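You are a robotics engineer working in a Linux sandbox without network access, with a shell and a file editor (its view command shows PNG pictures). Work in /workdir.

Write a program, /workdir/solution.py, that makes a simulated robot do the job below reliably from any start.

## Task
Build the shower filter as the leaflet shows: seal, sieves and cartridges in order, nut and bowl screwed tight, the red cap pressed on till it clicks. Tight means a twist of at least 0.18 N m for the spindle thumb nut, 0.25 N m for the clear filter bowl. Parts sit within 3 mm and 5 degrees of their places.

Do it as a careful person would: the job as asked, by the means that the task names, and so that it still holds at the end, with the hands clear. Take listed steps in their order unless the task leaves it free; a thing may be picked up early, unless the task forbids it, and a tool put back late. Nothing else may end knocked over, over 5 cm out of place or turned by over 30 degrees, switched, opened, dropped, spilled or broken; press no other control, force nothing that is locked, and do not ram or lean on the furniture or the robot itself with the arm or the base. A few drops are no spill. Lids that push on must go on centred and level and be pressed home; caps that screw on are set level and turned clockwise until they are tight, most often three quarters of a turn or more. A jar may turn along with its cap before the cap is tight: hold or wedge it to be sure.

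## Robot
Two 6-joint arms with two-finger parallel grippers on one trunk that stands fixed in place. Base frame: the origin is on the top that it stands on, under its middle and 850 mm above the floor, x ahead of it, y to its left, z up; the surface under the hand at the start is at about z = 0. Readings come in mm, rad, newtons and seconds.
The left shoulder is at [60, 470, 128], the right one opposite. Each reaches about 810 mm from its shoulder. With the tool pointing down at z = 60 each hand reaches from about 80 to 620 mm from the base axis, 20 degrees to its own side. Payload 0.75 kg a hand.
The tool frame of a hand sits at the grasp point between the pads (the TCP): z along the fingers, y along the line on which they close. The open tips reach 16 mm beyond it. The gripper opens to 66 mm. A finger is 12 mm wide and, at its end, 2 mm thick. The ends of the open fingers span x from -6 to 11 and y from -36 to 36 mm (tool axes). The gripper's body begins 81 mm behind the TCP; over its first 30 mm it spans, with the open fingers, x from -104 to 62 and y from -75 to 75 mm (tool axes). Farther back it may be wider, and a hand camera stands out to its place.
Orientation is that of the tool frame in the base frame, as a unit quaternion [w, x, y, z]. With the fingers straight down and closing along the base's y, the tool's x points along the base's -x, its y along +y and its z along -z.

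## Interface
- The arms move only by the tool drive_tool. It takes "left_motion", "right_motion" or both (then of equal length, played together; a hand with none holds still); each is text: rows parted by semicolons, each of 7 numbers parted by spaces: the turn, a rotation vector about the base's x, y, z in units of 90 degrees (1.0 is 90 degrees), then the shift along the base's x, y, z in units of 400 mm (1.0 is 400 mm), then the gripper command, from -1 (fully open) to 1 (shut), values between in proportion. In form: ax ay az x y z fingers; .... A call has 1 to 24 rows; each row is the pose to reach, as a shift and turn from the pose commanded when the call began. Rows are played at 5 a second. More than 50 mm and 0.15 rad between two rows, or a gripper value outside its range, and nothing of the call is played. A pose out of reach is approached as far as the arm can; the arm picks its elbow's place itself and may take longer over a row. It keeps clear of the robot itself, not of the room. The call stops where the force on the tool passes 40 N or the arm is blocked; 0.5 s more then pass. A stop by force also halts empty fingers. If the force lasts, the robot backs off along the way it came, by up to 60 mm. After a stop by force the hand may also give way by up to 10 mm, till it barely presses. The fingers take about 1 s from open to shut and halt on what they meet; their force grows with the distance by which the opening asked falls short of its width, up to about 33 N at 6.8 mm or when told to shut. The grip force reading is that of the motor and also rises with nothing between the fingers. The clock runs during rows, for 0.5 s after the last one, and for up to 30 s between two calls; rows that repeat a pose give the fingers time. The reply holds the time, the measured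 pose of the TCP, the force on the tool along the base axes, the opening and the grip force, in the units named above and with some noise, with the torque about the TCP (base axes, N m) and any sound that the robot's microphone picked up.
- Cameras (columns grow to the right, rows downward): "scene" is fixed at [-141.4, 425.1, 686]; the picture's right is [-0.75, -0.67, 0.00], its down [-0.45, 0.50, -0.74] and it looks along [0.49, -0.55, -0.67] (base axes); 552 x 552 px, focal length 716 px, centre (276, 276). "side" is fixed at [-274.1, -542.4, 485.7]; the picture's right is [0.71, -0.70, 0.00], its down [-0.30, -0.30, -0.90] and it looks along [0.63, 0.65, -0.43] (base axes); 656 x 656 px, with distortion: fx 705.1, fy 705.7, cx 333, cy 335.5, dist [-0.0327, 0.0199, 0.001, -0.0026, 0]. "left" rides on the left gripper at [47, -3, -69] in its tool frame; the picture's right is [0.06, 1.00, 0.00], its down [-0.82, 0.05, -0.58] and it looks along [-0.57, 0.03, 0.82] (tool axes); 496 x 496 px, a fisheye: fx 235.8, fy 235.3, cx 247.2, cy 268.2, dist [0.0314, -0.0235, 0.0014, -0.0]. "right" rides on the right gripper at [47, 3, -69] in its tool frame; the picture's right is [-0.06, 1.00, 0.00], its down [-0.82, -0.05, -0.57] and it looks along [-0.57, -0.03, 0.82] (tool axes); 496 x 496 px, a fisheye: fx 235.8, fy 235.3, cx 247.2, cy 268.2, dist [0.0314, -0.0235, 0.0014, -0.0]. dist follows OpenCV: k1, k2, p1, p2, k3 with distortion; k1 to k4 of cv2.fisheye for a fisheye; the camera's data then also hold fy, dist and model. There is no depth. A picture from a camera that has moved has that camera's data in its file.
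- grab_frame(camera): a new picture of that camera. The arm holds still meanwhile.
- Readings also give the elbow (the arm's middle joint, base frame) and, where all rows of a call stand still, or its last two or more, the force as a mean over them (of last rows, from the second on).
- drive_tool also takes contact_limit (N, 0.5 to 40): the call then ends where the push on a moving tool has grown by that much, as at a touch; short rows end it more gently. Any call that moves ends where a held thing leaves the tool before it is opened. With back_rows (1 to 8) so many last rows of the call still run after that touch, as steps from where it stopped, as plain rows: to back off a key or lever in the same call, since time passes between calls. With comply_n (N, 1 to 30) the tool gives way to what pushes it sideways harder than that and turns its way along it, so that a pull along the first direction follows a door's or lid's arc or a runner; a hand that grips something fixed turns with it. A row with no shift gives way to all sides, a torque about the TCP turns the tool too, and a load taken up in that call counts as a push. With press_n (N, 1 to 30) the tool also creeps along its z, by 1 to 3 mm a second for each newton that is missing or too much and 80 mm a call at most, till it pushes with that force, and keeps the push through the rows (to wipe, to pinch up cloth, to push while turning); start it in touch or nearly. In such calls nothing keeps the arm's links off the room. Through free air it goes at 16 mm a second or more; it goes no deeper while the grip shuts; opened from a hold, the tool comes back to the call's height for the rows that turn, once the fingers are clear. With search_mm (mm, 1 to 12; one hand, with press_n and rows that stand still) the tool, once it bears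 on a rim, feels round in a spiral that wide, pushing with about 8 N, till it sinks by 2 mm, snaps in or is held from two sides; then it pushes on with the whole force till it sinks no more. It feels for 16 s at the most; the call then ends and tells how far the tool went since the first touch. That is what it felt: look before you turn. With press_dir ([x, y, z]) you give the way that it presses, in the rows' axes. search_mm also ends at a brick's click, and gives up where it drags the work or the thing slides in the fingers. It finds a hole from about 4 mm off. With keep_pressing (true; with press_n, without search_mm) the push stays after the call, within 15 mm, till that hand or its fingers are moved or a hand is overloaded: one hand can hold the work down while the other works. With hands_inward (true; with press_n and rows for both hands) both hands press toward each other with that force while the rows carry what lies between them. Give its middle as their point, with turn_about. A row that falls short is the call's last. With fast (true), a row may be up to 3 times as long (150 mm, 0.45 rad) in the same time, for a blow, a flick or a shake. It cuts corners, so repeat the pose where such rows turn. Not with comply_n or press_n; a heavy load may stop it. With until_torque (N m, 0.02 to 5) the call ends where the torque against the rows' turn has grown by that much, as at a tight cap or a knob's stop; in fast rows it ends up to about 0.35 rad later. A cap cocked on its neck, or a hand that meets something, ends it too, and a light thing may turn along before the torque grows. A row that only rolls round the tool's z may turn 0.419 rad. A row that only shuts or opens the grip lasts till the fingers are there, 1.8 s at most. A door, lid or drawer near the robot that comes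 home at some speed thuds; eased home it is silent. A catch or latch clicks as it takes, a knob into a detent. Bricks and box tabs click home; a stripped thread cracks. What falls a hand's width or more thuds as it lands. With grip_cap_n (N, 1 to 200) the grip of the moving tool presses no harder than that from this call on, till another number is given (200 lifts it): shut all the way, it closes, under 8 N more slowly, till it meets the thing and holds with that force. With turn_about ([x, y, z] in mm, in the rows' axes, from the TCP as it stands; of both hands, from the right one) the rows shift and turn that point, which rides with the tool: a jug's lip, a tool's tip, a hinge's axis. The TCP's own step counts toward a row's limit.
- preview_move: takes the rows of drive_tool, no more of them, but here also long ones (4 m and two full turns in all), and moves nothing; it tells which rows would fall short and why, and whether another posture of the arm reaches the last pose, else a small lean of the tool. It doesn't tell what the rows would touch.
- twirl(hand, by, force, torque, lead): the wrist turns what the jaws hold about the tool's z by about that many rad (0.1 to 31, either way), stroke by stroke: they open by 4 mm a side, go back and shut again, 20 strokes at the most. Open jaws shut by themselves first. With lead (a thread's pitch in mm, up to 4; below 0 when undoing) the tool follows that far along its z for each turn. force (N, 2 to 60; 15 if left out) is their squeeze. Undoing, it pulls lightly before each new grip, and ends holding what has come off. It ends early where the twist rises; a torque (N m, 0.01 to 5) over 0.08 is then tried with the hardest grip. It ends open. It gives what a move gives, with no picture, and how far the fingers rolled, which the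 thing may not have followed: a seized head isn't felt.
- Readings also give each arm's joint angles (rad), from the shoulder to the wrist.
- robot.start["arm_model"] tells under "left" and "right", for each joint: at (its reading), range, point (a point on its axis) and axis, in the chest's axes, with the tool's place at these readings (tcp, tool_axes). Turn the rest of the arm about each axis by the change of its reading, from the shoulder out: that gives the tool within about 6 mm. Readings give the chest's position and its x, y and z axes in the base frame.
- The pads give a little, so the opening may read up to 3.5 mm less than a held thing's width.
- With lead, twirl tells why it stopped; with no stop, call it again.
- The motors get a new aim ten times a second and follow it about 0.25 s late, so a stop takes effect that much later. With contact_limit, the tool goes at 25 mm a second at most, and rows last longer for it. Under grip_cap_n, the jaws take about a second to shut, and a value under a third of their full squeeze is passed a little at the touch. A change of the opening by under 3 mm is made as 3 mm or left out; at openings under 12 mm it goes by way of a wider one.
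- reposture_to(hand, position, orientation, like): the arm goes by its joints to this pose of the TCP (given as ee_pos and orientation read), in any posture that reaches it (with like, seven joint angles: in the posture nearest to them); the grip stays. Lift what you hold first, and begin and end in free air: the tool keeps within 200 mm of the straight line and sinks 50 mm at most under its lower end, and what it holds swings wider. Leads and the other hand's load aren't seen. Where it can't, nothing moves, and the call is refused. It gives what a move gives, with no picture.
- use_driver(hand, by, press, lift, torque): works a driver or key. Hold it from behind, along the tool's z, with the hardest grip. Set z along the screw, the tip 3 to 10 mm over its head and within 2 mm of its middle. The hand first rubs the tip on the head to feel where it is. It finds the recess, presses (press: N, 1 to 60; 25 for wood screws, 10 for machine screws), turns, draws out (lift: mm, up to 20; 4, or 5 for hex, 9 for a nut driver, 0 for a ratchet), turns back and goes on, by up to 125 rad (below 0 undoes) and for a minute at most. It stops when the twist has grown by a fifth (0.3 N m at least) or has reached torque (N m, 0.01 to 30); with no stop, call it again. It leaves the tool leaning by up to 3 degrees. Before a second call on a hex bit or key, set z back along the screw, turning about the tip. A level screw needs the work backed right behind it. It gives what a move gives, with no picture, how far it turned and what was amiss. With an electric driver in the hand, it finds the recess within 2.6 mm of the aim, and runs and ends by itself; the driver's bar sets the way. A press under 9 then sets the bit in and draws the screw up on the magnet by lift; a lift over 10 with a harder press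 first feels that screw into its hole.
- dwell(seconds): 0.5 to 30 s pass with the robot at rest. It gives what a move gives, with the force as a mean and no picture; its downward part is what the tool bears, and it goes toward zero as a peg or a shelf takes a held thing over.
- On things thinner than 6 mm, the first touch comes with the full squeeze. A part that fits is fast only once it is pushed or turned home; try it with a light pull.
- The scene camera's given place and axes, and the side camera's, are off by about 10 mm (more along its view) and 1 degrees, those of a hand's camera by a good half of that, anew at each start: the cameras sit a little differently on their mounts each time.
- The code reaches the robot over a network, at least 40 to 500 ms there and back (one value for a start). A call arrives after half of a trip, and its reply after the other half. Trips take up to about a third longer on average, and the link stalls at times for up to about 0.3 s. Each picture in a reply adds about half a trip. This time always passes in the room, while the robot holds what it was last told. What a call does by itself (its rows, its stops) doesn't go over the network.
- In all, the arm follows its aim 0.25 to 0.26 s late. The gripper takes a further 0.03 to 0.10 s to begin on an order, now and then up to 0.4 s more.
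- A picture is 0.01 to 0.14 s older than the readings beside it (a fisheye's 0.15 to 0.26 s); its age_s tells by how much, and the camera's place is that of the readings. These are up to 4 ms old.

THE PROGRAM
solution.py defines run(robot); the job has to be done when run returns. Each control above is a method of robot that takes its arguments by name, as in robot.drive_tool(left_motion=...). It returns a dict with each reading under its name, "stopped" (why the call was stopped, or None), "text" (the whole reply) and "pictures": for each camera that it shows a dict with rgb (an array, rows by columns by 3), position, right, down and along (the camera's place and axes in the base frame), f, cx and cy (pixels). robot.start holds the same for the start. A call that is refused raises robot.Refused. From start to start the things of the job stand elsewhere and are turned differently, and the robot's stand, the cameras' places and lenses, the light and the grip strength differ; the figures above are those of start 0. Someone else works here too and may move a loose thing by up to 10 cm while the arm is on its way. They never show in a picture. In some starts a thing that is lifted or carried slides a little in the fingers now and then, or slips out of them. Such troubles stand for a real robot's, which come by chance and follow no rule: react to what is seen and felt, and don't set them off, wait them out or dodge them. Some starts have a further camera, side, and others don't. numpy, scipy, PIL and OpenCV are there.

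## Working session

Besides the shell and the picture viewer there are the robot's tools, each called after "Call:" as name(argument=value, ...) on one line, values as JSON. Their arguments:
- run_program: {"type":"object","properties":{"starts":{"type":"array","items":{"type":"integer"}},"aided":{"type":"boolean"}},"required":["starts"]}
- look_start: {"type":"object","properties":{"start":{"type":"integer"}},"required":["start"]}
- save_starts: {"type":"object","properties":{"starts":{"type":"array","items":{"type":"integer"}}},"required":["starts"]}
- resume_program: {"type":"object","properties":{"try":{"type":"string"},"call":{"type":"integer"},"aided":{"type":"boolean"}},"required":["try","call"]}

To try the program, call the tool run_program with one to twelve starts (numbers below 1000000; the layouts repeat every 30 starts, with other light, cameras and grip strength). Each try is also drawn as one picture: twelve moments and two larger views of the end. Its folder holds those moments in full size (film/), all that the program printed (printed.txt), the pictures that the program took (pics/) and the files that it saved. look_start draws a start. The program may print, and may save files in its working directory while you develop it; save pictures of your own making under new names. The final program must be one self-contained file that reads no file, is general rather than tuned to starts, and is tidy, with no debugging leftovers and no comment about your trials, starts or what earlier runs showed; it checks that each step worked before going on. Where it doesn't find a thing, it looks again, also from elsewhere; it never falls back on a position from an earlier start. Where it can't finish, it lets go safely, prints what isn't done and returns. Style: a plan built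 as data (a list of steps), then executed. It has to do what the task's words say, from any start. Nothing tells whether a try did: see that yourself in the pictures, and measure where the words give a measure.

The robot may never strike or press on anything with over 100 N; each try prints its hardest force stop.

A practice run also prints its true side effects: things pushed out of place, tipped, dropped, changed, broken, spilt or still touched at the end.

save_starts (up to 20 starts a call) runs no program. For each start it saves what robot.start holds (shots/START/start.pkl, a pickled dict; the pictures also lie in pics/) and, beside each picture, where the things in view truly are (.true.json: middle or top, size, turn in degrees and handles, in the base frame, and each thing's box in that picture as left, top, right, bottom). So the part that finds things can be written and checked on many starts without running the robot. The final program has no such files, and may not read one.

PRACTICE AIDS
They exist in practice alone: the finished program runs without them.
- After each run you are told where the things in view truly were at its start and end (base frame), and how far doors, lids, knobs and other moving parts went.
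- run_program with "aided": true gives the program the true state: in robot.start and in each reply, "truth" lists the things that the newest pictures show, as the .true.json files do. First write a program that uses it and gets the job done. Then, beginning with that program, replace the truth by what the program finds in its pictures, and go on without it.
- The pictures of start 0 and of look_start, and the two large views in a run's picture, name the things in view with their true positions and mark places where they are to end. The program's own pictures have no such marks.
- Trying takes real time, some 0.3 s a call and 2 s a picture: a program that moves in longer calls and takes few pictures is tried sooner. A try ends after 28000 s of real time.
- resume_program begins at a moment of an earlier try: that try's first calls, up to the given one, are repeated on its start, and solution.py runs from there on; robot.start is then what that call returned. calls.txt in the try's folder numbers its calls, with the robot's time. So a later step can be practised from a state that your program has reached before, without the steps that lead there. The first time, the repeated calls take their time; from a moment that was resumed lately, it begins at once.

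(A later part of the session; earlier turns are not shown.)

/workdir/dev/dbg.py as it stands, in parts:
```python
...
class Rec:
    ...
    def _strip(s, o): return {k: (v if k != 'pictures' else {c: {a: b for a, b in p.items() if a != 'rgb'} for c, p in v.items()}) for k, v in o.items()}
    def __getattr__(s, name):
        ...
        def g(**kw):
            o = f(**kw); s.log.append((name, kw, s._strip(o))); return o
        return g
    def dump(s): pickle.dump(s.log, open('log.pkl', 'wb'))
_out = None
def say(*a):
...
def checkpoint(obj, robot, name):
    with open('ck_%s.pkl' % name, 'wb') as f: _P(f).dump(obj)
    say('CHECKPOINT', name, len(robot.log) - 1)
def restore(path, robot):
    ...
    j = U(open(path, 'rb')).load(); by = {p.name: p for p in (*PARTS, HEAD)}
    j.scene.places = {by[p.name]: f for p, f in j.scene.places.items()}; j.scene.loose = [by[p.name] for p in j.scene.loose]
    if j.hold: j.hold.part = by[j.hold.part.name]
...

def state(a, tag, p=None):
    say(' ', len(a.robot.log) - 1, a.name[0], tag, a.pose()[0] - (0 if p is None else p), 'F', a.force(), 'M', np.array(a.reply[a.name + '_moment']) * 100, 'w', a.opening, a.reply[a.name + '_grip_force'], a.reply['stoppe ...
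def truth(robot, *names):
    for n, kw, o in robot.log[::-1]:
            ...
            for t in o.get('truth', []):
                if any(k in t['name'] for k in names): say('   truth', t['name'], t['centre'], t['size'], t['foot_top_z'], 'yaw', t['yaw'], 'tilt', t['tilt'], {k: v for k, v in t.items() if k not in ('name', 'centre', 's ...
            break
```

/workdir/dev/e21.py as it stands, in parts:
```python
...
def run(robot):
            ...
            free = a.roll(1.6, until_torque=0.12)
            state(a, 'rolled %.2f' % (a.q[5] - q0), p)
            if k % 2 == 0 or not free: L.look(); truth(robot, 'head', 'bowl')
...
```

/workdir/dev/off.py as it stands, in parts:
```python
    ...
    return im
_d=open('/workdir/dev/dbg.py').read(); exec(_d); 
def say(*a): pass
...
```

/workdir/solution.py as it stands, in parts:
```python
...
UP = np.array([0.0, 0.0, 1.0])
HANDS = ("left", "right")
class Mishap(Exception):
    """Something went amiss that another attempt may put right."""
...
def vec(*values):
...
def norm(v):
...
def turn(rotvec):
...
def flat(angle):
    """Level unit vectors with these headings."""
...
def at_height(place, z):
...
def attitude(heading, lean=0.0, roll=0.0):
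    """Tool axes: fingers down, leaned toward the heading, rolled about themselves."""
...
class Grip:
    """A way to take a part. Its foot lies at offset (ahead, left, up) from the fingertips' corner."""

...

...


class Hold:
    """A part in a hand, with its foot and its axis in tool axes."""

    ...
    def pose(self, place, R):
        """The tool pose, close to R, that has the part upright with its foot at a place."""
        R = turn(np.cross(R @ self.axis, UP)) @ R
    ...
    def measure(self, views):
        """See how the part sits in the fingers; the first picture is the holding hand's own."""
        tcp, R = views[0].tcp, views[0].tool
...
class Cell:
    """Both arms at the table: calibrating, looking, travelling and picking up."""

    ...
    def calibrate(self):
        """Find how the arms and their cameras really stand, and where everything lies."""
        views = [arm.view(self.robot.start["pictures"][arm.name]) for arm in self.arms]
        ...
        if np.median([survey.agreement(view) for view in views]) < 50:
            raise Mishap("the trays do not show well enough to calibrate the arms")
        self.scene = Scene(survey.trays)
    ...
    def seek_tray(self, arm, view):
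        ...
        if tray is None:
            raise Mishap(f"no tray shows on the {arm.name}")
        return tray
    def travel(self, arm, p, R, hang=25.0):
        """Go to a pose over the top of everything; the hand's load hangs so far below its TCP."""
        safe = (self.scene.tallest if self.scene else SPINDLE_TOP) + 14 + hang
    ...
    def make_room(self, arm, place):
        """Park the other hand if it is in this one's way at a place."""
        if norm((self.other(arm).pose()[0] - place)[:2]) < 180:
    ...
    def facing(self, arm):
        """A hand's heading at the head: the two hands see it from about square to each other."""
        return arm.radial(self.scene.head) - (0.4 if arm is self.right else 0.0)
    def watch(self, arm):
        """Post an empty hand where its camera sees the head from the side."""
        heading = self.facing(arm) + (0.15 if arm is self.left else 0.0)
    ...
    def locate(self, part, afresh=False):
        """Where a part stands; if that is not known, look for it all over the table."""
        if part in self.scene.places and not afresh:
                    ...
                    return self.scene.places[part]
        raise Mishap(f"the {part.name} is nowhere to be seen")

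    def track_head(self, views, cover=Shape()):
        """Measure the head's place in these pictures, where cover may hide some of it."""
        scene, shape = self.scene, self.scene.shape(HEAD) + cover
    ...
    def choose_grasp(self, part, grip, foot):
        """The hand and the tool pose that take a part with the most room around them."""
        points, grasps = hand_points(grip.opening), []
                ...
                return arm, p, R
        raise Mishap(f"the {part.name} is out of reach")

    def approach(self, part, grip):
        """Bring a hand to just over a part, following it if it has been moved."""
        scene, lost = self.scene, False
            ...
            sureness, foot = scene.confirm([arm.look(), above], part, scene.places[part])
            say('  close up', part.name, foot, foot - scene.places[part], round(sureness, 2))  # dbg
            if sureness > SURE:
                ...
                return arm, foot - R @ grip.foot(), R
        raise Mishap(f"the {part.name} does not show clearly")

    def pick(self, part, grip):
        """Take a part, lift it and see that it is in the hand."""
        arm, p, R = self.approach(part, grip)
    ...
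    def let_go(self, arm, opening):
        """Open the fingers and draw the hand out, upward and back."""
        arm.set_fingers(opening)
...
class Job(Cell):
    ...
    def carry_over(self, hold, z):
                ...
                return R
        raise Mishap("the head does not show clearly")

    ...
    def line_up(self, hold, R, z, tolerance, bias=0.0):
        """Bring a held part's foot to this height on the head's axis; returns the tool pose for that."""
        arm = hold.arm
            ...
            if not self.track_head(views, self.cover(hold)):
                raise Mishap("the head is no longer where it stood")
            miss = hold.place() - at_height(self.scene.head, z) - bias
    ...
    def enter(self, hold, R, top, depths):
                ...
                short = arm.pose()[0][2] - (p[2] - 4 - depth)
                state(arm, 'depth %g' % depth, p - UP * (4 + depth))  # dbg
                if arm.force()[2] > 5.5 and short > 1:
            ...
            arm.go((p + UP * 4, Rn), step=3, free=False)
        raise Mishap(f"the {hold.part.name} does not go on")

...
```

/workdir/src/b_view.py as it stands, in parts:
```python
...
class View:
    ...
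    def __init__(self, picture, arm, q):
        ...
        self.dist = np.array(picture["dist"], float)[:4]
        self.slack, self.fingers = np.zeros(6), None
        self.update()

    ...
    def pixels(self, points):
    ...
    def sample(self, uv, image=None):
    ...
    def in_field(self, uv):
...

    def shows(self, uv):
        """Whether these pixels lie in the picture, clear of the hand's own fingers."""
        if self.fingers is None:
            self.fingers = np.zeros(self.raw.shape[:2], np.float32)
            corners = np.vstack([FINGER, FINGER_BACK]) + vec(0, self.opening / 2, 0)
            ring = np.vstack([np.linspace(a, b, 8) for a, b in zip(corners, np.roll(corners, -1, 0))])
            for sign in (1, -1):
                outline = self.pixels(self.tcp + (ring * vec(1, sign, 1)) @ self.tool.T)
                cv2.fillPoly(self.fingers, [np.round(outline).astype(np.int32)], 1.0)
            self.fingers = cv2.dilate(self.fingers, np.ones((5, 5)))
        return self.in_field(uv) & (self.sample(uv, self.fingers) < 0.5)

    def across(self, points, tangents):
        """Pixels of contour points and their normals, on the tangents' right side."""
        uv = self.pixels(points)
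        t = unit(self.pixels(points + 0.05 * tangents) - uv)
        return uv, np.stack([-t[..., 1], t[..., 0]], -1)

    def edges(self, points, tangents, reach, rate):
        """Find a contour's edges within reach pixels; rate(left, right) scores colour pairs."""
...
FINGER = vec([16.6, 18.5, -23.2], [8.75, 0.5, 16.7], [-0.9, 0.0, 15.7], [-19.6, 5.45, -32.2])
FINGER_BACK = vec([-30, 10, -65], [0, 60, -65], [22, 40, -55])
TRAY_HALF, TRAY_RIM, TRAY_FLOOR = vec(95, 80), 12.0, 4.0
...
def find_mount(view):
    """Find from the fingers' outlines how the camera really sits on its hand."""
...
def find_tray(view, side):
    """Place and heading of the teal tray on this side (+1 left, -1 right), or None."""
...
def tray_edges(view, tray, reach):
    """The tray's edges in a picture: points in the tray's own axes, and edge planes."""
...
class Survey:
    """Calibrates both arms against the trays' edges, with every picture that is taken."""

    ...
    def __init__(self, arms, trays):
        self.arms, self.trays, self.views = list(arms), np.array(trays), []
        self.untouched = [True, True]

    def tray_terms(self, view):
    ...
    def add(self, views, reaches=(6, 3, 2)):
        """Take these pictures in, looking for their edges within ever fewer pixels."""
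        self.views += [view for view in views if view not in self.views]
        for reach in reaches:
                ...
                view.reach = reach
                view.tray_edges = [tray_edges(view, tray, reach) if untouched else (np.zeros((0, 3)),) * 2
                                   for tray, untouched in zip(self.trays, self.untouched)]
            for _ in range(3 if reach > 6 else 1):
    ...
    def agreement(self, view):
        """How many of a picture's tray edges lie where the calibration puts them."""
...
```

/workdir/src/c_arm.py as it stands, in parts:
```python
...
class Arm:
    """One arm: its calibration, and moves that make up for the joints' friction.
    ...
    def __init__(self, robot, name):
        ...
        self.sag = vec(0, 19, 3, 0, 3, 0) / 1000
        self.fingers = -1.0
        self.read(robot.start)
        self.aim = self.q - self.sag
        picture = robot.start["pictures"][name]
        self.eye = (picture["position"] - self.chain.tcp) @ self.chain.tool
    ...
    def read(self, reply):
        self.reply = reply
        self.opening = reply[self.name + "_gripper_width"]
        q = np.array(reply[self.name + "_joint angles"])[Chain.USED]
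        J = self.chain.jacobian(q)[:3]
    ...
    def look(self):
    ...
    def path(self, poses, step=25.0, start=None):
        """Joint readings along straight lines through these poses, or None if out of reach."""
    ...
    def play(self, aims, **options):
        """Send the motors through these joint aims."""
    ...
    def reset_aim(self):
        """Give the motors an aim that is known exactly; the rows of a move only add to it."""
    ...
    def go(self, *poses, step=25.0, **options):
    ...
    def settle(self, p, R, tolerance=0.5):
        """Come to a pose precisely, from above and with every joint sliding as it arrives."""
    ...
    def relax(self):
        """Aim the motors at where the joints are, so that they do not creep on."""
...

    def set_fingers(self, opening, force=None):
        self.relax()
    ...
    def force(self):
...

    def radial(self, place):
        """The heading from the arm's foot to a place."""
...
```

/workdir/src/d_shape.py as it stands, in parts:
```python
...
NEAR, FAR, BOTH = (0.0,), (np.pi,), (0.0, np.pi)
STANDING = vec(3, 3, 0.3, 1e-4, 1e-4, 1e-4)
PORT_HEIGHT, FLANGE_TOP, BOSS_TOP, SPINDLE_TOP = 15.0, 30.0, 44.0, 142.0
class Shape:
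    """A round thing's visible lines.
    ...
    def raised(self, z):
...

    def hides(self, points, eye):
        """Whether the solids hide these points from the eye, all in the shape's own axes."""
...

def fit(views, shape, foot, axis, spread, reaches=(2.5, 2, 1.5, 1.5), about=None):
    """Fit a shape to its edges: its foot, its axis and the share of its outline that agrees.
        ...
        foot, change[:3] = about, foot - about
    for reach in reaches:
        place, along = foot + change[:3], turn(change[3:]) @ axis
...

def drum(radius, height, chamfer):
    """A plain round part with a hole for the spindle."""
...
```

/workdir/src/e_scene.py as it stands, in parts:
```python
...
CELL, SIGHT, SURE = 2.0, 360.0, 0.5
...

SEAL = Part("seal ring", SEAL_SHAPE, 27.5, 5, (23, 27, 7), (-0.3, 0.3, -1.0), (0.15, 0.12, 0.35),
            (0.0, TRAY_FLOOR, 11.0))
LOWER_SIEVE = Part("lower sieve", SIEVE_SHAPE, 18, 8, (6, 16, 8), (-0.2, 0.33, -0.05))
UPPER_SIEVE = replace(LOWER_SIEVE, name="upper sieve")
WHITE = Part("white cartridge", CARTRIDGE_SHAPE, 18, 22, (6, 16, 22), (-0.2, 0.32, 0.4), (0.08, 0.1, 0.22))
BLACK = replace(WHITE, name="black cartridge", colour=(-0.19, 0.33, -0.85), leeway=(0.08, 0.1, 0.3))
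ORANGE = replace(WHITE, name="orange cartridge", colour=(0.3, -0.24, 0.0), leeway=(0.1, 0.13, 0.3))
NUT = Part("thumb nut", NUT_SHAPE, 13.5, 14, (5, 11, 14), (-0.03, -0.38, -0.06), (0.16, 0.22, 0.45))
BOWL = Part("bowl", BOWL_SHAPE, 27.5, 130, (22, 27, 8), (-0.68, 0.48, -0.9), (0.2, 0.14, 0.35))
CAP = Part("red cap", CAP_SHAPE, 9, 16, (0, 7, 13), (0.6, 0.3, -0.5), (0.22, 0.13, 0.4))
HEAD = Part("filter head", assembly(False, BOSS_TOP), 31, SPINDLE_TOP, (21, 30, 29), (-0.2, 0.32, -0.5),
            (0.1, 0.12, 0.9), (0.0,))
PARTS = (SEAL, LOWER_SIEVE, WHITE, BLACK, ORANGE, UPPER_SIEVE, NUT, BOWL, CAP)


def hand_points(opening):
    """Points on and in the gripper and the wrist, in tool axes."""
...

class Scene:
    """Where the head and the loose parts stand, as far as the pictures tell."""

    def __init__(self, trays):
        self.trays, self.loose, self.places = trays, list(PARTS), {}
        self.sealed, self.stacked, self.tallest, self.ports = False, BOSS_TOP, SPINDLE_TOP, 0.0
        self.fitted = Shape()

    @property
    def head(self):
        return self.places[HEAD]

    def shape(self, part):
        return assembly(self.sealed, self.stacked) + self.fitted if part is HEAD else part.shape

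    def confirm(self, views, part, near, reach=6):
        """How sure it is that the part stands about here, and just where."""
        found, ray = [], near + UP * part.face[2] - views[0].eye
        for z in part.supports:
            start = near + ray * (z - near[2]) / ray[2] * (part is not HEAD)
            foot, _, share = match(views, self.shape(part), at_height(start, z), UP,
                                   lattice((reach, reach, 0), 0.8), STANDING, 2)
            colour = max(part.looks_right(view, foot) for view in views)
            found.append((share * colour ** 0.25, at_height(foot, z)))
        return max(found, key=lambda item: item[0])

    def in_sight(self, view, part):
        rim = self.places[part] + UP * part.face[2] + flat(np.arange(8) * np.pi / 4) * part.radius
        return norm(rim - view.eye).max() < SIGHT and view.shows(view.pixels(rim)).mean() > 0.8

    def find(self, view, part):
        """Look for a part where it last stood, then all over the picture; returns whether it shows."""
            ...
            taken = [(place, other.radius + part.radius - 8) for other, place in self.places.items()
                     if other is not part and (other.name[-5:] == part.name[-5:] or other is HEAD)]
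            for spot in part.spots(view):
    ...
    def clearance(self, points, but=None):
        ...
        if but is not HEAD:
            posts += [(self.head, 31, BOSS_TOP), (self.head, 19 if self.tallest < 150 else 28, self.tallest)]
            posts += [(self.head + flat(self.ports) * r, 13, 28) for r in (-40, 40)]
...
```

```bash
cd /workdir; cp -r src /tmp/src_bak1; python3 - <<'E'
import re
def sub(f,a,b,n=1):
    s=open('src/'+f).read(); assert s.count(a)>=1,(f,a); open('src/'+f,'w').write(s.replace(a,b) if n==0 else s.replace(a,b,n))
def between(f,a,b,new):
    s=open('src/'+f).read(); i=s.index(a); k=len(s) if b is None else s.index(b,i); open('src/'+f,'w').write(s[:i]+new+s[k:])
# ---- views
sub('b_view.py','''        self.slack, self.fingers = np.zeros(6), None
''','''        self.slack, self.fingers, self.facing = np.zeros(6), None, None
''')
between('b_view.py','    def shows(self','    def across(','''    def shows(self, uv):
        """Whether these pixels lie in the picture, clear of the fingers in front of them."""
        if self.fingers is None:
            outlines = [self.finger(sign) for sign in (1, -1)]
            if self.facing:
                outlines.append(self.facing.finger(np.sign((self.eye - self.facing.tcp) @ self.facing.tool[:, 1])))
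            self.fingers = np.zeros(self.raw.shape[:2], np.float32)
            for outline in outlines:
                cv2.fillPoly(self.fingers, [np.round(self.pixels(outline)).astype(np.int32)], 1.0)
            self.fingers = cv2.dilate(self.fingers, np.ones((5, 5)))
        return self.in_field(uv) & (self.sample(uv, self.fingers) < 0.5)

    def finger(self, sign):
        """Points around one finger of the camera's hand."""
        corners = (np.vstack([FINGER, FINGER_BACK]) + vec(0, self.opening / 2, 0)) * vec(1, sign, 1)
        return self.tcp + np.vstack(np.linspace(corners, np.roll(corners, -1, 0), 8, axis=1)) @ self.tool.T

''')
sub('b_view.py','''        self.untouched = [True, True]
''','')
sub('b_view.py','''[tray_edges(view, tray, reach) if untouched else (np.zeros((0, 3)),) * 2
                                   for tray, untouched in zip(self.trays, self.untouched)]''','[tray_edges(view, tray, reach) for tray in self.trays]')
sub('b_view.py','''"""Calibrates both arms against the trays' edges, with every picture that is taken."""''','''"""Calibrates both arms against the trays' edges."""''')
sub('b_view.py','self.views += [view for view in views if view not in self.views]','self.views += views')
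# ---- arm
sub('c_arm.py','''        self.fingers = -1.0
        self.read(robot.start)''','''        self.fingers, self.heard = -1.0, ""
        self.read(robot.start)''')
sub('c_arm.py','''        self.reply = reply
''','''        self.reply = reply
        self.heard += f" {reply['heard']}" if reply.get("heard") else ""
''')
between('c_arm.py','    def set_fingers','    def radial','''    def spread(self, opening):
        """Have the fingers go to this opening during the next move."""
        self.fingers = float(np.clip(1 - opening / 33, -1, 1))

    def set_fingers(self, opening, force=None):
        self.relax()
        self.spread(opening)
        self.play([self.aim] * 3, **({} if force is None else {"grip_cap_n": force}))

    def push(self):
        """The force with which the hand presses down."""
        return self.reply[self.name + "_contact_force"][2]

    def twist(self):
        """The torque with which the hand turns clockwise, seen from above."""
        return self.reply[self.name + "_moment"][2]

''')
# ---- shapes
between('d_shape.py','def fit(','    for reach in reaches:','''def fit(views, shape, foot, axis, spread, reaches=(2.5, 2, 1.5, 1.5)):
    """Fit a shape to its edges: its foot, its axis and the share of its outline that agrees.

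    spread is how far the shift and the turn may be off along the base's axes.
    """
    prior, change = np.diag(np.asarray(spread, float) ** -2.0), np.zeros(6)
''')
between('d_shape.py','def drum(',None,'''def drum(height, chamfer):
    """A plain round part with a hole for the spindle."""
    return Shape([(18 - chamfer / 2, height, NEAR, 1), (18 - chamfer, height, FAR, 0), (4.2, height, BOTH, -1),
                  (17.9, 0, NEAR, 0)], [(18, 1, height - 1)], [(18, 0, height)])


SEAL_SHAPE = Shape([(27.2, 4.9, FAR, -1), (27.2, 0.3, NEAR, -1), (22.4, 4.9, NEAR, 1), (22.4, 0.2, FAR, 1)])
NUT_SHAPE = Shape([(13, 13.9, BOTH, 0), (3.7, 14, BOTH, -1), (12.5, 4.6, NEAR, 0), (7.5, 0, NEAR, 0)],
                  [(12.8, 5, 13)], [(13, 4, 14), (7.5, 0, 4.6)])
BOWL_SHAPE = Shape([(27.8, 1.4, NEAR, 0), (24.7, 114.7, FAR, -1), (8.5, 118.5, NEAR, 1), (8.8, 121.3, FAR, 1),
                    (4.1, 130, BOTH, 0)], [(28.2, 1, 13), (25.5, 20, 108), (4.7, 123, 129)],
                   [(27.5, 0, 14), (8.7, 118, 121.5), (4.7, 121, 130)])
CAP_SHAPE = Shape([(8.9, 12.8, BOTH, 0), (8.6, 0.3, NEAR, 0)], [(8.7, 1, 12)], [(8.8, 0, 16)])
HEAD_SHAPE = Shape([(30.7, 30.8, BOTH, 0), (20.8, 44.7, BOTH, 0), (3.1, 142, BOTH, 0)], [(3.8, 48, 141)],
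                   [(21.5, 30, 44), (4.5, 44, 141)])
''')
sub('d_shape.py','''    def hides(self''','''    def cover(self):
        """The shape as something that only hides other things."""
        return Shape(solids=self.solids)

    def hides(self''')
# ---- scene
between('e_scene.py','SEAL = Part(','def hand_points','''SEAL = Part("seal ring", SEAL_SHAPE, 27.5, 5, (23, 27, 7), (-0.3, 0.3, -1.0), (0.15, 0.12, 0.35),
            (0.0, TRAY_FLOOR, 11.0))
LOWER_SIEVE = Part("lower sieve", drum(8, -0.1), 18, 8, (6, 16, 8), (-0.2, 0.33, -0.05))
UPPER_SIEVE = replace(LOWER_SIEVE, name="upper sieve")
WHITE = Part("white cartridge", drum(22, 0.6), 18, 22, (6, 16, 22), (-0.2, 0.32, 0.4), (0.08, 0.1, 0.22))
BLACK = replace(WHITE, name="black cartridge", colour=(-0.19, 0.33, -0.85), leeway=(0.08, 0.1, 0.3))
ORANGE = replace(WHITE, name="orange cartridge", colour=(0.3, -0.24, 0.0), leeway=(0.1, 0.13, 0.3))
NUT = Part("thumb nut", NUT_SHAPE, 13.5, 14, (5, 11, 14), (-0.03, -0.38, -0.06), (0.16, 0.22, 0.45))
BOWL = Part("bowl", BOWL_SHAPE, 27.5, 130, (22, 27, 8), (-0.68, 0.48, -0.9), (0.2, 0.14, 0.35))
CAP = Part("red cap", CAP_SHAPE, 9, 16, (0, 7, 13), (0.6, 0.3, -0.5), (0.22, 0.13, 0.4))
HEAD = Part("filter head", HEAD_SHAPE, 31, SPINDLE_TOP, (21, 30, 29), (-0.2, 0.32, -0.5), (0.1, 0.12, 0.9), (0.0,))
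PARTS = (SEAL, LOWER_SIEVE, WHITE, BLACK, ORANGE, UPPER_SIEVE, NUT, BOWL, CAP)


''')
between('e_scene.py','class Scene:','    def confirm(','''class Scene:
    """Where the head and the loose parts stand, and at what heights the others sit on the head."""

    def __init__(self, trays=()):
        self.trays, self.places, self.fitted, self.ports = trays, {}, {}, -np.pi / 2

    @property
    def head(self):
        return self.places[HEAD]

    @property
    def loose(self):
        return [part for part in PARTS if part not in self.fitted]

    @property
    def tallest(self):
        return max([SPINDLE_TOP] + [z + part.height for part, z in self.fitted.items()])

    def shape(self, part):
        return self.assembly() if part is HEAD else part.shape

    def assembly(self, but=None):
        """The head with what sits on it; an edge that two parts share counts once."""
        shape, feet = HEAD_SHAPE, {part: z for part, z in self.fitted.items() if part is not but}
        for part, z in feet.items():
            piece = part.shape.raised(z)
            piece.rims = [rim for rim in piece.rims if rim[0] < 15 or rim[1] == z or rim[1] not in feet.values()]
            shape += piece
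        return shape

''')
sub('e_scene.py','other.name[-5:] == part.name[-5:]','other.colour == part.colour')
sub('e_scene.py','19 if self.tallest < 150 else 28','28 if BOWL in self.fitted else 19')
E
cat > src/f_cell.py <<'E'


# ---------------------------------------------------------------- both arms at the table

TIP = vec(8.7, 0, 16)


@dataclass
class Grip:
    """A way to take a part. Its foot lies at offset (ahead, left, up) from the fingertips' corner."""

    lean: float
    opening: float
    force: float
    offset: tuple
    widths: tuple

    def foot(self):
        return TIP + vec(*self.offset) @ attitude(0.0, self.lean)


class Hold:
    """A part in a hand, with its foot and its axis in tool axes."""

    def __init__(self, arm, part, grip, origin):
        self.arm, self.part, self.grip, self.origin = arm, part, grip, origin
        p, self.attitude = arm.pose()
        self.foot, self.axis = (origin - p) @ self.attitude, UP @ self.attitude
        self.foot[1] = grip.foot()[1]

    def pose(self, place, R):
        """The tool pose, close to R, that has the part upright with its foot at a place."""
        R = turn(np.cross(R @ self.axis, UP)) @ R
        return place - R @ self.foot, R

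    def place(self):
        p, R = self.arm.pose()
        return p + R @ self.foot

    def cover(self):
        return self.part.shape.cover().raised(self.place()[2])

    def measure(self, views):
        """See how the part sits in the fingers; the first picture is the holding hand's own."""
        tcp, R = views[0].tcp, views[0].tool
        for reach in (4, 14):
            foot, axis, share = match(views, self.part.shape, tcp + R @ self.foot, R @ self.axis,
                                      lattice((reach, 1, reach), 0.6, R), [3, 3, 3, 0.08, 0.08, 0.08])
            if share > 0.6:
                break
        say('   in hand', (foot - tcp) @ R, 'change', (foot - tcp) @ R - self.foot, (axis @ R - self.axis) * 57.3, round(share, 2), self.arm.opening)  # dbg
        if share < 0.35 or not self.grip.widths[0] < self.arm.opening < self.grip.widths[1]:
            raise Mishap(f"the {self.part.name} does not sit in the fingers as it should")
        self.foot, self.axis = (foot - tcp) @ R, axis @ R


class Cell:
    """Both arms at the table: calibrating, looking, travelling and picking up."""

    CALIBRATION = ((10, 70, 230, 0.6, 0, 0), (0, 110, 200, 0, 0.6, 0), (-30, 0, 190, -0.3, 0.3, 0.7),
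                   (20, -20, 200, 0.5, 0.1, -0.6), (-20, 20, 190, 0, 0, 0))
    LOOKOUTS = ((260, 190), (220, 40), (330, 80), (140, 200), (330, 300), (180, 330))

    def __init__(self, robot):
        self.robot, self.scene, self.hold = robot, Scene(), None
        self.left, self.right = self.arms = [Arm(robot, hand) for hand in HANDS]
        self.first_views = [arm.view(robot.start["pictures"][arm.name]) for arm in self.arms]
        for view in self.first_views:
            find_mount(view)

    def other(self, arm):
        return self.right if arm is self.left else self.left

    def calibrate(self):
        """Find how the arms and their cameras really stand, and where everything lies."""
        for arm in self.arms:
            arm.reset_aim()
        self.park(self.right)
        views, trays = list(self.first_views), []
        for arm, view in zip(self.arms, self.first_views):
            trays.append(self.seek_tray(arm, view))
            for ahead, inward, z, swing, lean, roll in self.CALIBRATION:
                p = at_height(trays[-1], z) + vec(ahead, -arm.side * inward, 0)
                self.travel(arm, p, attitude(arm.radial(p) + swing * arm.side, lean, roll))
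                views.append(arm.look())
            self.park(arm)
        survey = Survey(self.arms, trays)
        survey.add(views, (30, 20, 12, 6, 3, 2))
        say('trays', survey.trays, [survey.agreement(view) for view in views])  # dbg
        if np.median([survey.agreement(view) for view in views]) < 50:
            raise Mishap("the trays do not show well enough to calibrate the arms")
        self.scene = Scene(survey.trays)
        for view in (views[1], views[0], views[-5], views[2], views[-1], views[6]):
            self.scene.review(view)
        self.locate(HEAD)
        for arm in self.arms:
            self.watch(arm)
            survey.add([arm.look()])
        self.inspect()
        say('places', {p.name: f for p, f in self.scene.places.items()})  # dbg

    def seek_tray(self, arm, view):
        tray = find_tray(view, arm.side)
        for x, y in self.LOOKOUTS:
            if tray is None:
                self.look_from(arm, vec(x, y * arm.side, 0))
                tray = find_tray(arm.look(), arm.side)
        if tray is None:
            raise Mishap(f"no tray shows on the {arm.name}")
        return tray

    def travel(self, arm, p, R, hang=25.0):
        """Go to a pose over the top of everything; the hand's load hangs so far below its TCP."""
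        safe = self.scene.tallest + 14 + hang
        p0, R0 = arm.pose()
        poses = [(at_height(p0, safe), R0)] * int(p0[2] < safe - 6) + [(at_height(p, safe), R)] * int(p[2] < safe - 6)
        arm.go(*poses, (p, R))

    def park(self, arm):
        arm.spread(66)
        self.travel(arm, vec(200, 330 * arm.side, 260), attitude(-0.8 * arm.side))

    def make_room(self, arm, place):
        """Park the other hand if it is in this one's way at a place."""
        if norm((self.other(arm).pose()[0] - place)[:2]) < 180:
            self.park(self.other(arm))

    def look_from(self, arm, place):
        arm.spread(66)
        self.make_room(arm, place)
        self.travel(arm, at_height(place, 210), attitude(arm.radial(place), 0.3))

    def facing(self, arm):
        """A hand's heading at the head: the two hands see it from about square to each other."""
        return arm.radial(self.scene.head) - (0.4 if arm is self.right else 0.0)

    def watch(self, arm, away=110):
        """Post an empty hand where its camera sees the head from the side."""
        heading = self.facing(arm) + (0.15 if arm is self.left else 0.0)
        p = at_height(self.scene.head, self.scene.tallest + 38) - flat(heading) * away
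        if norm(arm.pose()[0] - p) > 20 or arm.opening < 60:
            arm.spread(66)
            self.travel(arm, p, attitude(heading, 0.6))

    def look_both(self, arm):
        """Pictures from this hand and from the other one, which has this hand in its way."""
        own, other = arm.look(), self.other(arm).look()
        other.facing = own
        return [own, other]

    def inspect(self):
        """Look at the head with both empty hands; returns the pictures."""
        for _ in range(3):
            for arm in self.arms:
                self.watch(arm)
            views = [arm.look() for arm in self.arms]
            if self.follow_head(views):
                return views
        raise Mishap("the head does not show clearly")

    def locate(self, part, afresh=False):
        """Where a part stands; if that is not known, look for it all over the table."""
        if part in self.scene.places and not afresh:
            return self.scene.places[part]
        side = np.sign(self.scene.places.get(part, -np.ones(3))[1])
        for arm in sorted(self.arms, key=lambda arm: arm.side != side):
            if self.hold and self.hold.arm is arm:
                continue
            for x, y in self.LOOKOUTS:
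                self.look_from(arm, vec(x, y * arm.side, 0))
                if self.scene.find(arm.look(), part):
                    return self.scene.places[part]
        raise Mishap(f"the {part.name} is nowhere to be seen")

    def track_head(self, views, cover=Shape()):
        """Measure the head's place in these pictures, where cover may hide some of it."""
        scene, shape = self.scene, self.scene.assembly() + cover
        foot, _, share = match(views, shape, scene.head, UP, lattice((12, 12, 0), 0.8), STANDING * vec(1, 1, 3, 1, 1, 1))
        say('   head', foot, 'moved', foot - scene.head, round(share, 2))  # dbg
        if share > 0.38:
            scene.places[HEAD] = at_height(foot, 0)
        return share > 0.38

    def follow_head(self, views, cover=Shape()):
        """Find the head wherever it stands now; returns whether that is about where it stood."""
        before = self.scene.head
        if self.track_head(views, cover):
            return True
        if not any(self.scene.find(view, HEAD) for view in views):
            self.locate(HEAD, afresh=True)
        say('   head went', self.scene.head - before)  # dbg
        return False

    def choose_grasp(self, part, grip, foot):
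        """The hand and the tool pose that take a part with the most room around them."""
        points, grasps = hand_points(grip.opening), []
        for arm in self.arms:
            natural = arm.radial(foot) - (0.5 if arm is self.right and grip.lean else 0.0)
            for swing in (0, -0.3, 0.3, -0.6, 0.6, -0.9, 0.9, -1.3, 1.3):
                R = attitude(natural + swing, grip.lean)
                p = foot - R @ grip.foot()
                room = self.scene.clearance(p + points @ R.T, but=part)
                grasps.append((min(room, 8) - 2 * abs(swing) - 4 * (arm.side * (foot[1] + 60) < 0), arm, p, R))
        for _, arm, p, R in sorted(grasps, key=lambda grasp: -grasp[0]):
            if arm.path([(at_height(p, max(p[2] + 60, 190)), R), (p, R)]):
                return arm, p, R
        raise Mishap(f"the {part.name} is out of reach")

    def approach(self, part, grip):
        """Bring a hand to just over a part, following it if it has been moved."""
        scene, lost = self.scene, False
        for _ in range(6):
            foot = self.locate(part, afresh=lost)
            arm, p, R = self.choose_grasp(part, grip, foot)
            self.make_room(arm, foot)
            arm.spread(66)
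            self.travel(arm, at_height(p + R[:, 0] * part.height * 0.6, max(p[2] + 90, scene.tallest + 38)), R)
            above = arm.look()
            scene.review(above, but=part)
            lost = not scene.find(above, part)
            if lost or norm((scene.places[part] - foot)[:2]) > 12:
                continue
            chosen, p, R = self.choose_grasp(part, grip, scene.places[part])
            if chosen is not arm:
                continue
            arm.go((at_height(p, arm.pose()[0][2]), R), (p + UP * 45, R))
            near = arm.look()
            sureness, foot = scene.confirm([near, above], part, scene.places[part])
            say('  close up', part.name, foot, foot - scene.places[part], round(sureness, 2))  # dbg
            if sureness > SURE - 0.1 and fit([near], part.shape, foot, UP, STANDING)[2] > 0.3:
                scene.places[part] = foot
                return arm, foot - R @ grip.foot(), R
        raise Mishap(f"the {part.name} does not show clearly")

    def pick(self, part, grip):
        """Take a part, lift it and see that it is in the hand."""
        arm, p, R = self.approach(part, grip)
        arm.spread(grip.opening)
        arm.settle(p + UP * 22, R, 0.7)
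        arm.go((p + UP * 8, R), step=4)
        arm.go((p, R), step=2, free=False)
        state(arm, 'down', p)  # dbg
        arm.set_fingers(0, grip.force)
        state(arm, 'shut', p)  # dbg
        self.hold = Hold(arm, part, grip, self.scene.places[part])
        arm.go((p + UP * 15, R), step=5)
        arm.go((p + UP * 45, R))
        self.hold.measure([arm.look()])
        return self.hold

    def put_back(self, hold):
        """Stand a held part where it was taken."""
        arm = hold.arm
        p, R = hold.pose(hold.origin + UP, hold.attitude)
        self.make_room(arm, p)
        self.travel(arm, p + UP * 25, R, hang=p[2] + 20)
        for height in range(20, -1, -4):
            arm.go((p + UP * height, R), step=2, free=False)
            if arm.push() > 6 and arm.pose()[0][2] > p[2] + height + 2:
                break
        self.let_go(arm, hold.grip.opening)

    def let_go(self, arm, opening):
        """Open the fingers and draw the hand out, upward and back."""
        arm.set_fingers(opening)
        if self.hold and self.hold.arm is arm:
            self.hold = None
        p, R = arm.pose()
        arm.go((p + UP * 5, R), (p + UP * 45 - R[:, 2] * vec(55, 55, 0), R), step=8)

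    def recover(self):
        """After a mishap: put back what is still held, and free both hands."""
        for arm in reversed(self.arms):
            if self.hold and self.hold.arm is arm and arm.opening > self.hold.grip.widths[0]:
                p, R = arm.pose()
                arm.go((p + UP * 12, R), step=4, free=False)
            else:
                self.let_go(arm, min(arm.opening + 16, 66))
            arm.reset_aim()
        if self.hold:
            self.put_back(self.hold)
E
cat > src/g_job.py <<'E'


# ---------------------------------------------------------------- the job

@dataclass
class Thread:
    """A way to screw a part down: the TCP's height, and the twist (N m) to end with."""

    height: float
    opening: float
    light_grip: float
    stroke: float
    strokes: int
    twist: float


@dataclass
class Step:
    """What to do with which part and how, the check, and the height of the part's foot after it."""

    text: str
    action: object
    check: object
    part: Part = None
    height: float = 0.0
    way: object = None


class Job(Cell):
    """The steps of building the filter, and their checks."""

    ATTEMPTS = 6

    def __init__(self, robot):
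        super().__init__(robot)
        self.tight = set()

    def carry_out(self, step):
        """Do a step until its check holds; returns whether it did."""
        for attempt in range(self.ATTEMPTS):
            say('STEP', step.text, attempt)  # dbg
            try:
                if attempt:
                    self.recover()
                    if step.check(self, step):
                        return True
                step.action(self, step)
                if step.check(self, step):
                    return True
                raise Mishap("the check shows that it has not worked")
            except (Mishap, self.robot.Refused) as trouble:
                print(f"{step.text}: {trouble}")
                say('MISHAP', trouble)  # dbg
        return False

    def stand_clear(self):
        """Leave nothing in the hands, and take them away from the work."""
        for attempt in range(3):
            try:
                if attempt or self.hold or min(arm.opening for arm in self.arms) < 60:
                    self.recover()
                for arm in self.arms:
                    self.park(arm)
                return
            except (Mishap, self.robot.Refused) as trouble:
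                print(f"stand clear: {trouble}")

    def survey(self, _):
        self.calibrate()

    def knows_head(self, _):
        return HEAD in self.scene.places

    def carry_over(self, hold):
        """Carry a held part over the top of the head, with the other hand watching."""
        arm, scene = hold.arm, self.scene
        for _ in range(3):
            self.watch(self.other(arm), 110 if hold.grip.lean else 145)
            p, R = hold.pose(at_height(scene.head, scene.tallest + 14), attitude(self.facing(arm), hold.grip.lean))
            self.travel(arm, p, R, hang=max(p[2] - scene.tallest - 14, 20))
            views = self.look_both(arm)
            hold.measure(views)
            if self.follow_head(views, hold.cover()):
                return R
        raise Mishap("the head does not show clearly")

    def line_up(self, hold, R, z, tolerance, bias=0.0):
        """Bring a held part's foot to this height on the head's axis; returns the tool pose for that."""
        arm = hold.arm
        for _ in range(4):
            arm.settle(*hold.pose(at_height(self.scene.head, z) + bias, R))
            views = self.look_both(arm)
            hold.measure(views)
            if not self.track_head(views, hold.cover()):
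                raise Mishap("the head is no longer where it stood")
            miss = hold.place() - at_height(self.scene.head, z) - bias
            say('  off', miss, 'tilt', arm.pose()[1] @ hold.axis * 57.3)  # dbg
            if norm(miss[:2]) < tolerance and norm(arm.pose()[1] @ hold.axis - UP) < 0.04:
                break
        p, R = arm.pose()
        return p - miss, R

    def enter(self, hold, R, top, depths):
        """Line a part up over a pin whose top is this high, and ease it on to these depths.

        Returns the tool pose that would have the part's foot at height zero.
        """
        arm = hold.arm
        for attempt in range(10):
            bias = flat(2.4 * attempt) * 1.0 * (attempt > 1)
            p, Rn = self.line_up(hold, R, top + 4, 0.8, bias)
            for depth in depths:
                arm.go((p - UP * (4 + depth), Rn), step=2, free=False)
                short = arm.pose()[0][2] - (p[2] - 4 - depth)
                state(arm, 'depth %g' % depth, p - UP * (4 + depth))  # dbg
                if arm.push() > 5.5 and short > 1:
                    break
            else:
                return p - UP * (top + 4), Rn
            arm.go((p + UP * 4, Rn), step=3, free=False)
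        raise Mishap(f"the {hold.part.name} does not go on")

    def lower(self, hold, p, R, z):
        """Take a part down around the spindle to this height, from the pose for height zero."""
        start = hold.place()[2]
        for height in np.linspace(start, z, int((start - z) / 25) + 2)[1:]:
            hold.arm.go((p + UP * height, R), step=4)
            state(hold.arm, 'z %.0f' % height, p + UP * height)  # dbg

    def put_on_pin(self, step):
        """Thread a part onto the spindle or the bowl's nipple, and leave it at its height."""
        top = SPINDLE_TOP if BOWL not in self.scene.fitted else self.scene.tallest
        hold = self.pick(step.part, step.way)
        self.right.heard = self.left.heard = ""
        p, R = self.enter(hold, self.carry_over(hold), top, (1, 4, 7))
        if step.height < top - 12:
            self.lower(hold, p, R, step.height + 7)
            hold.arm.go((p + UP * (step.height + 1.5), R), step=2, free=False)
        self.let_go(hold.arm, step.way.opening)

    def put_on_boss(self, step):
        """Take a wide part down over the spindle, and let it go centred on the head's threaded boss."""
        hold = self.pick(step.part, step.way)
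        R = self.carry_over(hold)
        p, Rn = self.line_up(hold, R, SPINDLE_TOP + 7, 2.0)
        self.lower(hold, p - UP * (SPINDLE_TOP + 7), Rn, BOSS_TOP + 16)
        p, R = self.line_up(hold, R, BOSS_TOP + 7, 0.8)
        for drop in (4, 7):
            hold.arm.go((p - UP * drop, R), step=2, free=False)
            state(hold.arm, 'drop %g' % drop, p - UP * drop)  # dbg
        self.let_go(hold.arm, step.way.opening)

    def sits(self, step):
        """Whether both cameras show the part on the head, centred, level and at its height."""
        scene, part = self.scene, step.part
        known = dict(scene.fitted)
        scene.fitted[part] = step.height
        try:
            views = self.inspect()
        finally:
            scene.fitted = known
        seat = at_height(scene.head, step.height)
        shape = part.shape + scene.assembly(but=part).cover().raised(-step.height)
        foot, axis, share = match(views, shape, seat, UP, lattice((1.6, 1.6, 9), 0.8), [1, 1, 3, 0.03, 0.03, 0.03])
        say('  sits', part.name, foot - seat, axis * 57.3, round(share, 2), [round(part.looks_right(view, foot), 2) for view in views])  # dbg
        truth(self.robot, 'head', part.name.split()[-1] if 'cartr' not in part.name else part.name[:5])  # dbg
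        if share < 0.4 or norm((foot - seat)[:2]) > 2.5 or abs(foot[2] - seat[2] - 0.7) > 2.8 or norm(axis - UP) > 0.08:
            return False
        scene.fitted[part] = step.height
        scene.places.pop(part, None)
        return True

    def hold_head(self):
        """Clamp the head by a port with the left hand, so that it cannot turn along."""
        arm, scene = self.left, self.scene
        scene.find_ports(self.inspect())
        R, out = attitude(scene.ports, 0.9), -flat(scene.ports)
        p = scene.head + UP * 25 + out * 49
        arm.spread(40)
        self.travel(arm, p + UP * 45 + out * 35, R)
        arm.settle(p + UP * 12, R, 0.7)
        arm.go((p, R), step=3, free=False)
        arm.set_fingers(0, 200)
        state(arm, 'holding, ports %.0f' % np.degrees(scene.ports), p)  # dbg
        if not 18 < arm.opening < 28:
            raise Mishap("the left hand has not got the head's port")

    def screw_tight(self, step):
        """Run a part down its thread with a light grip, then tighten it with a firm one."""
        arm, scene, thread = self.right, self.scene, step.way
        self.hold_head()
        R = attitude(scene.ports + np.pi, 0, -thread.stroke / 2)
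        arm.spread(thread.opening)
        self.travel(arm, at_height(scene.head, scene.tallest + 35), R)
        if not self.track_head([arm.look()]):
            raise Mishap("the head is no longer where it stood")
        p, idle, snug = at_height(scene.head, thread.height), [0.05], False
        arm.go((p + UP * 25, R), (p + UP * 10, R), step=8)
        for _ in range(thread.strokes):
            if norm((arm.pose()[0] - p) * vec(1, 1, 0.7)) > 1.4:
                arm.settle(p, R)
            start = arm.q[5]
            arm.set_fingers(0, 200 if snug else thread.light_grip)
            if abs(arm.opening - 2 * step.part.radius + 3) > 4:
                raise Mishap(f"the fingers have not got the {step.part.name}")
            if snug and self.wrench(arm, thread.twist + np.median(idle)):
                self.tight.add(step.part)
                break
            snug = not snug and not arm.roll(thread.stroke, until_torque=0.11)
            state(arm, 'rolled %.2f' % (arm.q[5] - start), p)  # dbg
            idle.append(np.clip(arm.twist(), 0.02, 0.12))
            arm.set_fingers(thread.opening)
            arm.roll(start - arm.q[5])
        self.let_go(arm, thread.opening)
        self.let_go(self.left, 44)

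    def wrench(self, arm, twist):
        """Turn on by small steps; returns whether the twist came up to this."""
        twists = [0.0] * 3
        for _ in range(45):
            arm.roll(0.02)
            twists.append(arm.twist())
            if np.mean(twists[-3:]) > twist:
                break
        say('  twists', twist, np.round(twists[3:], 2).tolist(), arm.heard)  # dbg
        return np.mean(twists[-3:]) > twist

    def is_tight(self, step):
        return step.part in self.tight and self.sits(step)

    def press_home(self, step):
        """Press on the cap with the shut fingertips, harder and harder, until it clicks."""
        arm, scene = self.right, self.scene
        if self.heard_click():
            return
        self.watch(self.left, 145)
        R = attitude(arm.radial(scene.head))
        p = at_height(scene.head, scene.tallest) - R @ vec(4, 0, 16.3)
        self.travel(arm, p + UP * 25, R)
        if not self.track_head(self.look_both(arm)):
            raise Mishap("the head is no longer where it stood")
        p = at_height(scene.head, scene.tallest) - R @ vec(4, 0, 16.3)
        arm.set_fingers(0, 200)
        arm.settle(p + UP * 5, R)
        for depth in range(0, 40, 2):
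            arm.go((p - UP * depth, R), step=2, free=False)
            state(arm, 'press %d' % depth, p)  # dbg
            if self.heard_click() or arm.push() > 36:
                break
        arm.go((p + UP * 5, R), (p + UP * 30, R), step=5, free=False)

    def heard_click(self):
        return any(sound in arm.heard for arm in self.arms for sound in ("snap", "click"))

    def has_clicked(self, step):
        return self.heard_click() and self.sits(step)


BY_WALL = Grip(lean=0.8, opening=16, force=8, offset=(2, 25, -1), widths=(1.5, 8))
BY_RIM = Grip(lean=0.6, opening=48, force=12, offset=(1, 0, -1.5), widths=(29, 38))
BY_KNURL = Grip(lean=0.6, opening=40, force=12, offset=(1, 0, -3), widths=(21, 29))
BY_BODY = Grip(lean=0.0, opening=66, force=15, offset=(8.7, 0, -85), widths=(46, 55))
BY_SKIRT = Grip(lean=0.6, opening=34, force=15, offset=(1, 0, -5), widths=(13, 20))
NUT_THREAD = Thread(height=148, opening=42, light_grip=12, stroke=2.4, strokes=24, twist=0.28)
BOWL_THREAD = Thread(height=143, opening=66, light_grip=7, stroke=1.6, strokes=18, twist=0.38)

PLAN = [
    Step("survey the table", Job.survey, Job.knows_head),
    Step("lay the seal on the head", Job.put_on_boss, Job.sits, SEAL, 30, BY_WALL),
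    Step("stack the lower sieve", Job.put_on_pin, Job.sits, LOWER_SIEVE, 44, BY_RIM),
    Step("stack the white cartridge", Job.put_on_pin, Job.sits, WHITE, 52, BY_RIM),
    Step("stack the black cartridge", Job.put_on_pin, Job.sits, BLACK, 74, BY_RIM),
    Step("stack the orange cartridge", Job.put_on_pin, Job.sits, ORANGE, 96, BY_RIM),
    Step("stack the upper sieve", Job.put_on_pin, Job.sits, UPPER_SIEVE, 118, BY_RIM),
    Step("set the nut on the spindle", Job.put_on_pin, Job.sits, NUT, 133.5, BY_KNURL),
    Step("screw the nut tight", Job.screw_tight, Job.is_tight, NUT, 126, NUT_THREAD),
    Step("set the bowl on the head", Job.put_on_boss, Job.sits, BOWL, 42.5, BY_BODY),
    Step("screw the bowl tight", Job.screw_tight, Job.is_tight, BOWL, 35, BOWL_THREAD),
    Step("set the red cap on the bowl", Job.put_on_pin, Job.sits, CAP, 157, BY_SKIRT),
    Step("press the red cap till it clicks", Job.press_home, Job.has_clicked, CAP, 156),
]


def run(robot):
    robot = Rec(robot)  # dbg
    job, undone = Job(robot), list(PLAN)
    while undone and job.carry_out(undone[0]):
        undone.pop(0)
        checkpoint(job, robot, 'cal' if len(undone) == len(PLAN) - 1 else 's%d' % (len(PLAN) - len(undone)))  # dbg
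    job.stand_clear()
    print("Not done: " + "; ".join(step.text for step in undone) if undone else "The filter is built.")
    robot.dump()  # dbg
E
python3 - <<'E'
s=open('/workdir/dev/dbg.py').read()
s=s.replace("j.scene.loose = [by[p.name] for p in j.scene.loose]","j.scene.fitted = {by[p.name]: z for p, z in j.scene.fitted.items()}; j.tight = {by[p.name] for p in j.tight}")
s=s.replace("'F', a.force()","'F', np.array(a.reply[a.name + '_contact_force'])").replace("*[l for l in a.reply['text'].split('\\n') if 'sound' in l.lower()]","a.reply.get('heard') or ''")
s=s.replace("o = f(**kw); s.log.append((name, kw, s._strip(o))); return o","o = f(**kw); s.log.append((name, kw, s._strip(o)))\n            if o.get('heard'): say('HEARD', len(s.log) - 1, o['heard'])\n            if o.get('stopped'): say('STOPPED', len(s.log) - 1, o['stopped'][:150])\n            return o")
s=s.replace("    say('CHECKPOINT', name, len(robot.log) - 1)","    say('CHECKPOINT', name, len(robot.log) - 1); robot.dump()")
s=s.replace("t['centre'], t['size'], t['foot_top_z']","t['centre'], t['foot_top_z']")
open('/workdir/dev/dbg.py','w').write(s)
E
./mk; wc solution.py; grep -n "force()" src/*.py
```

```text
 1488  8671 69485 solution.py
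```

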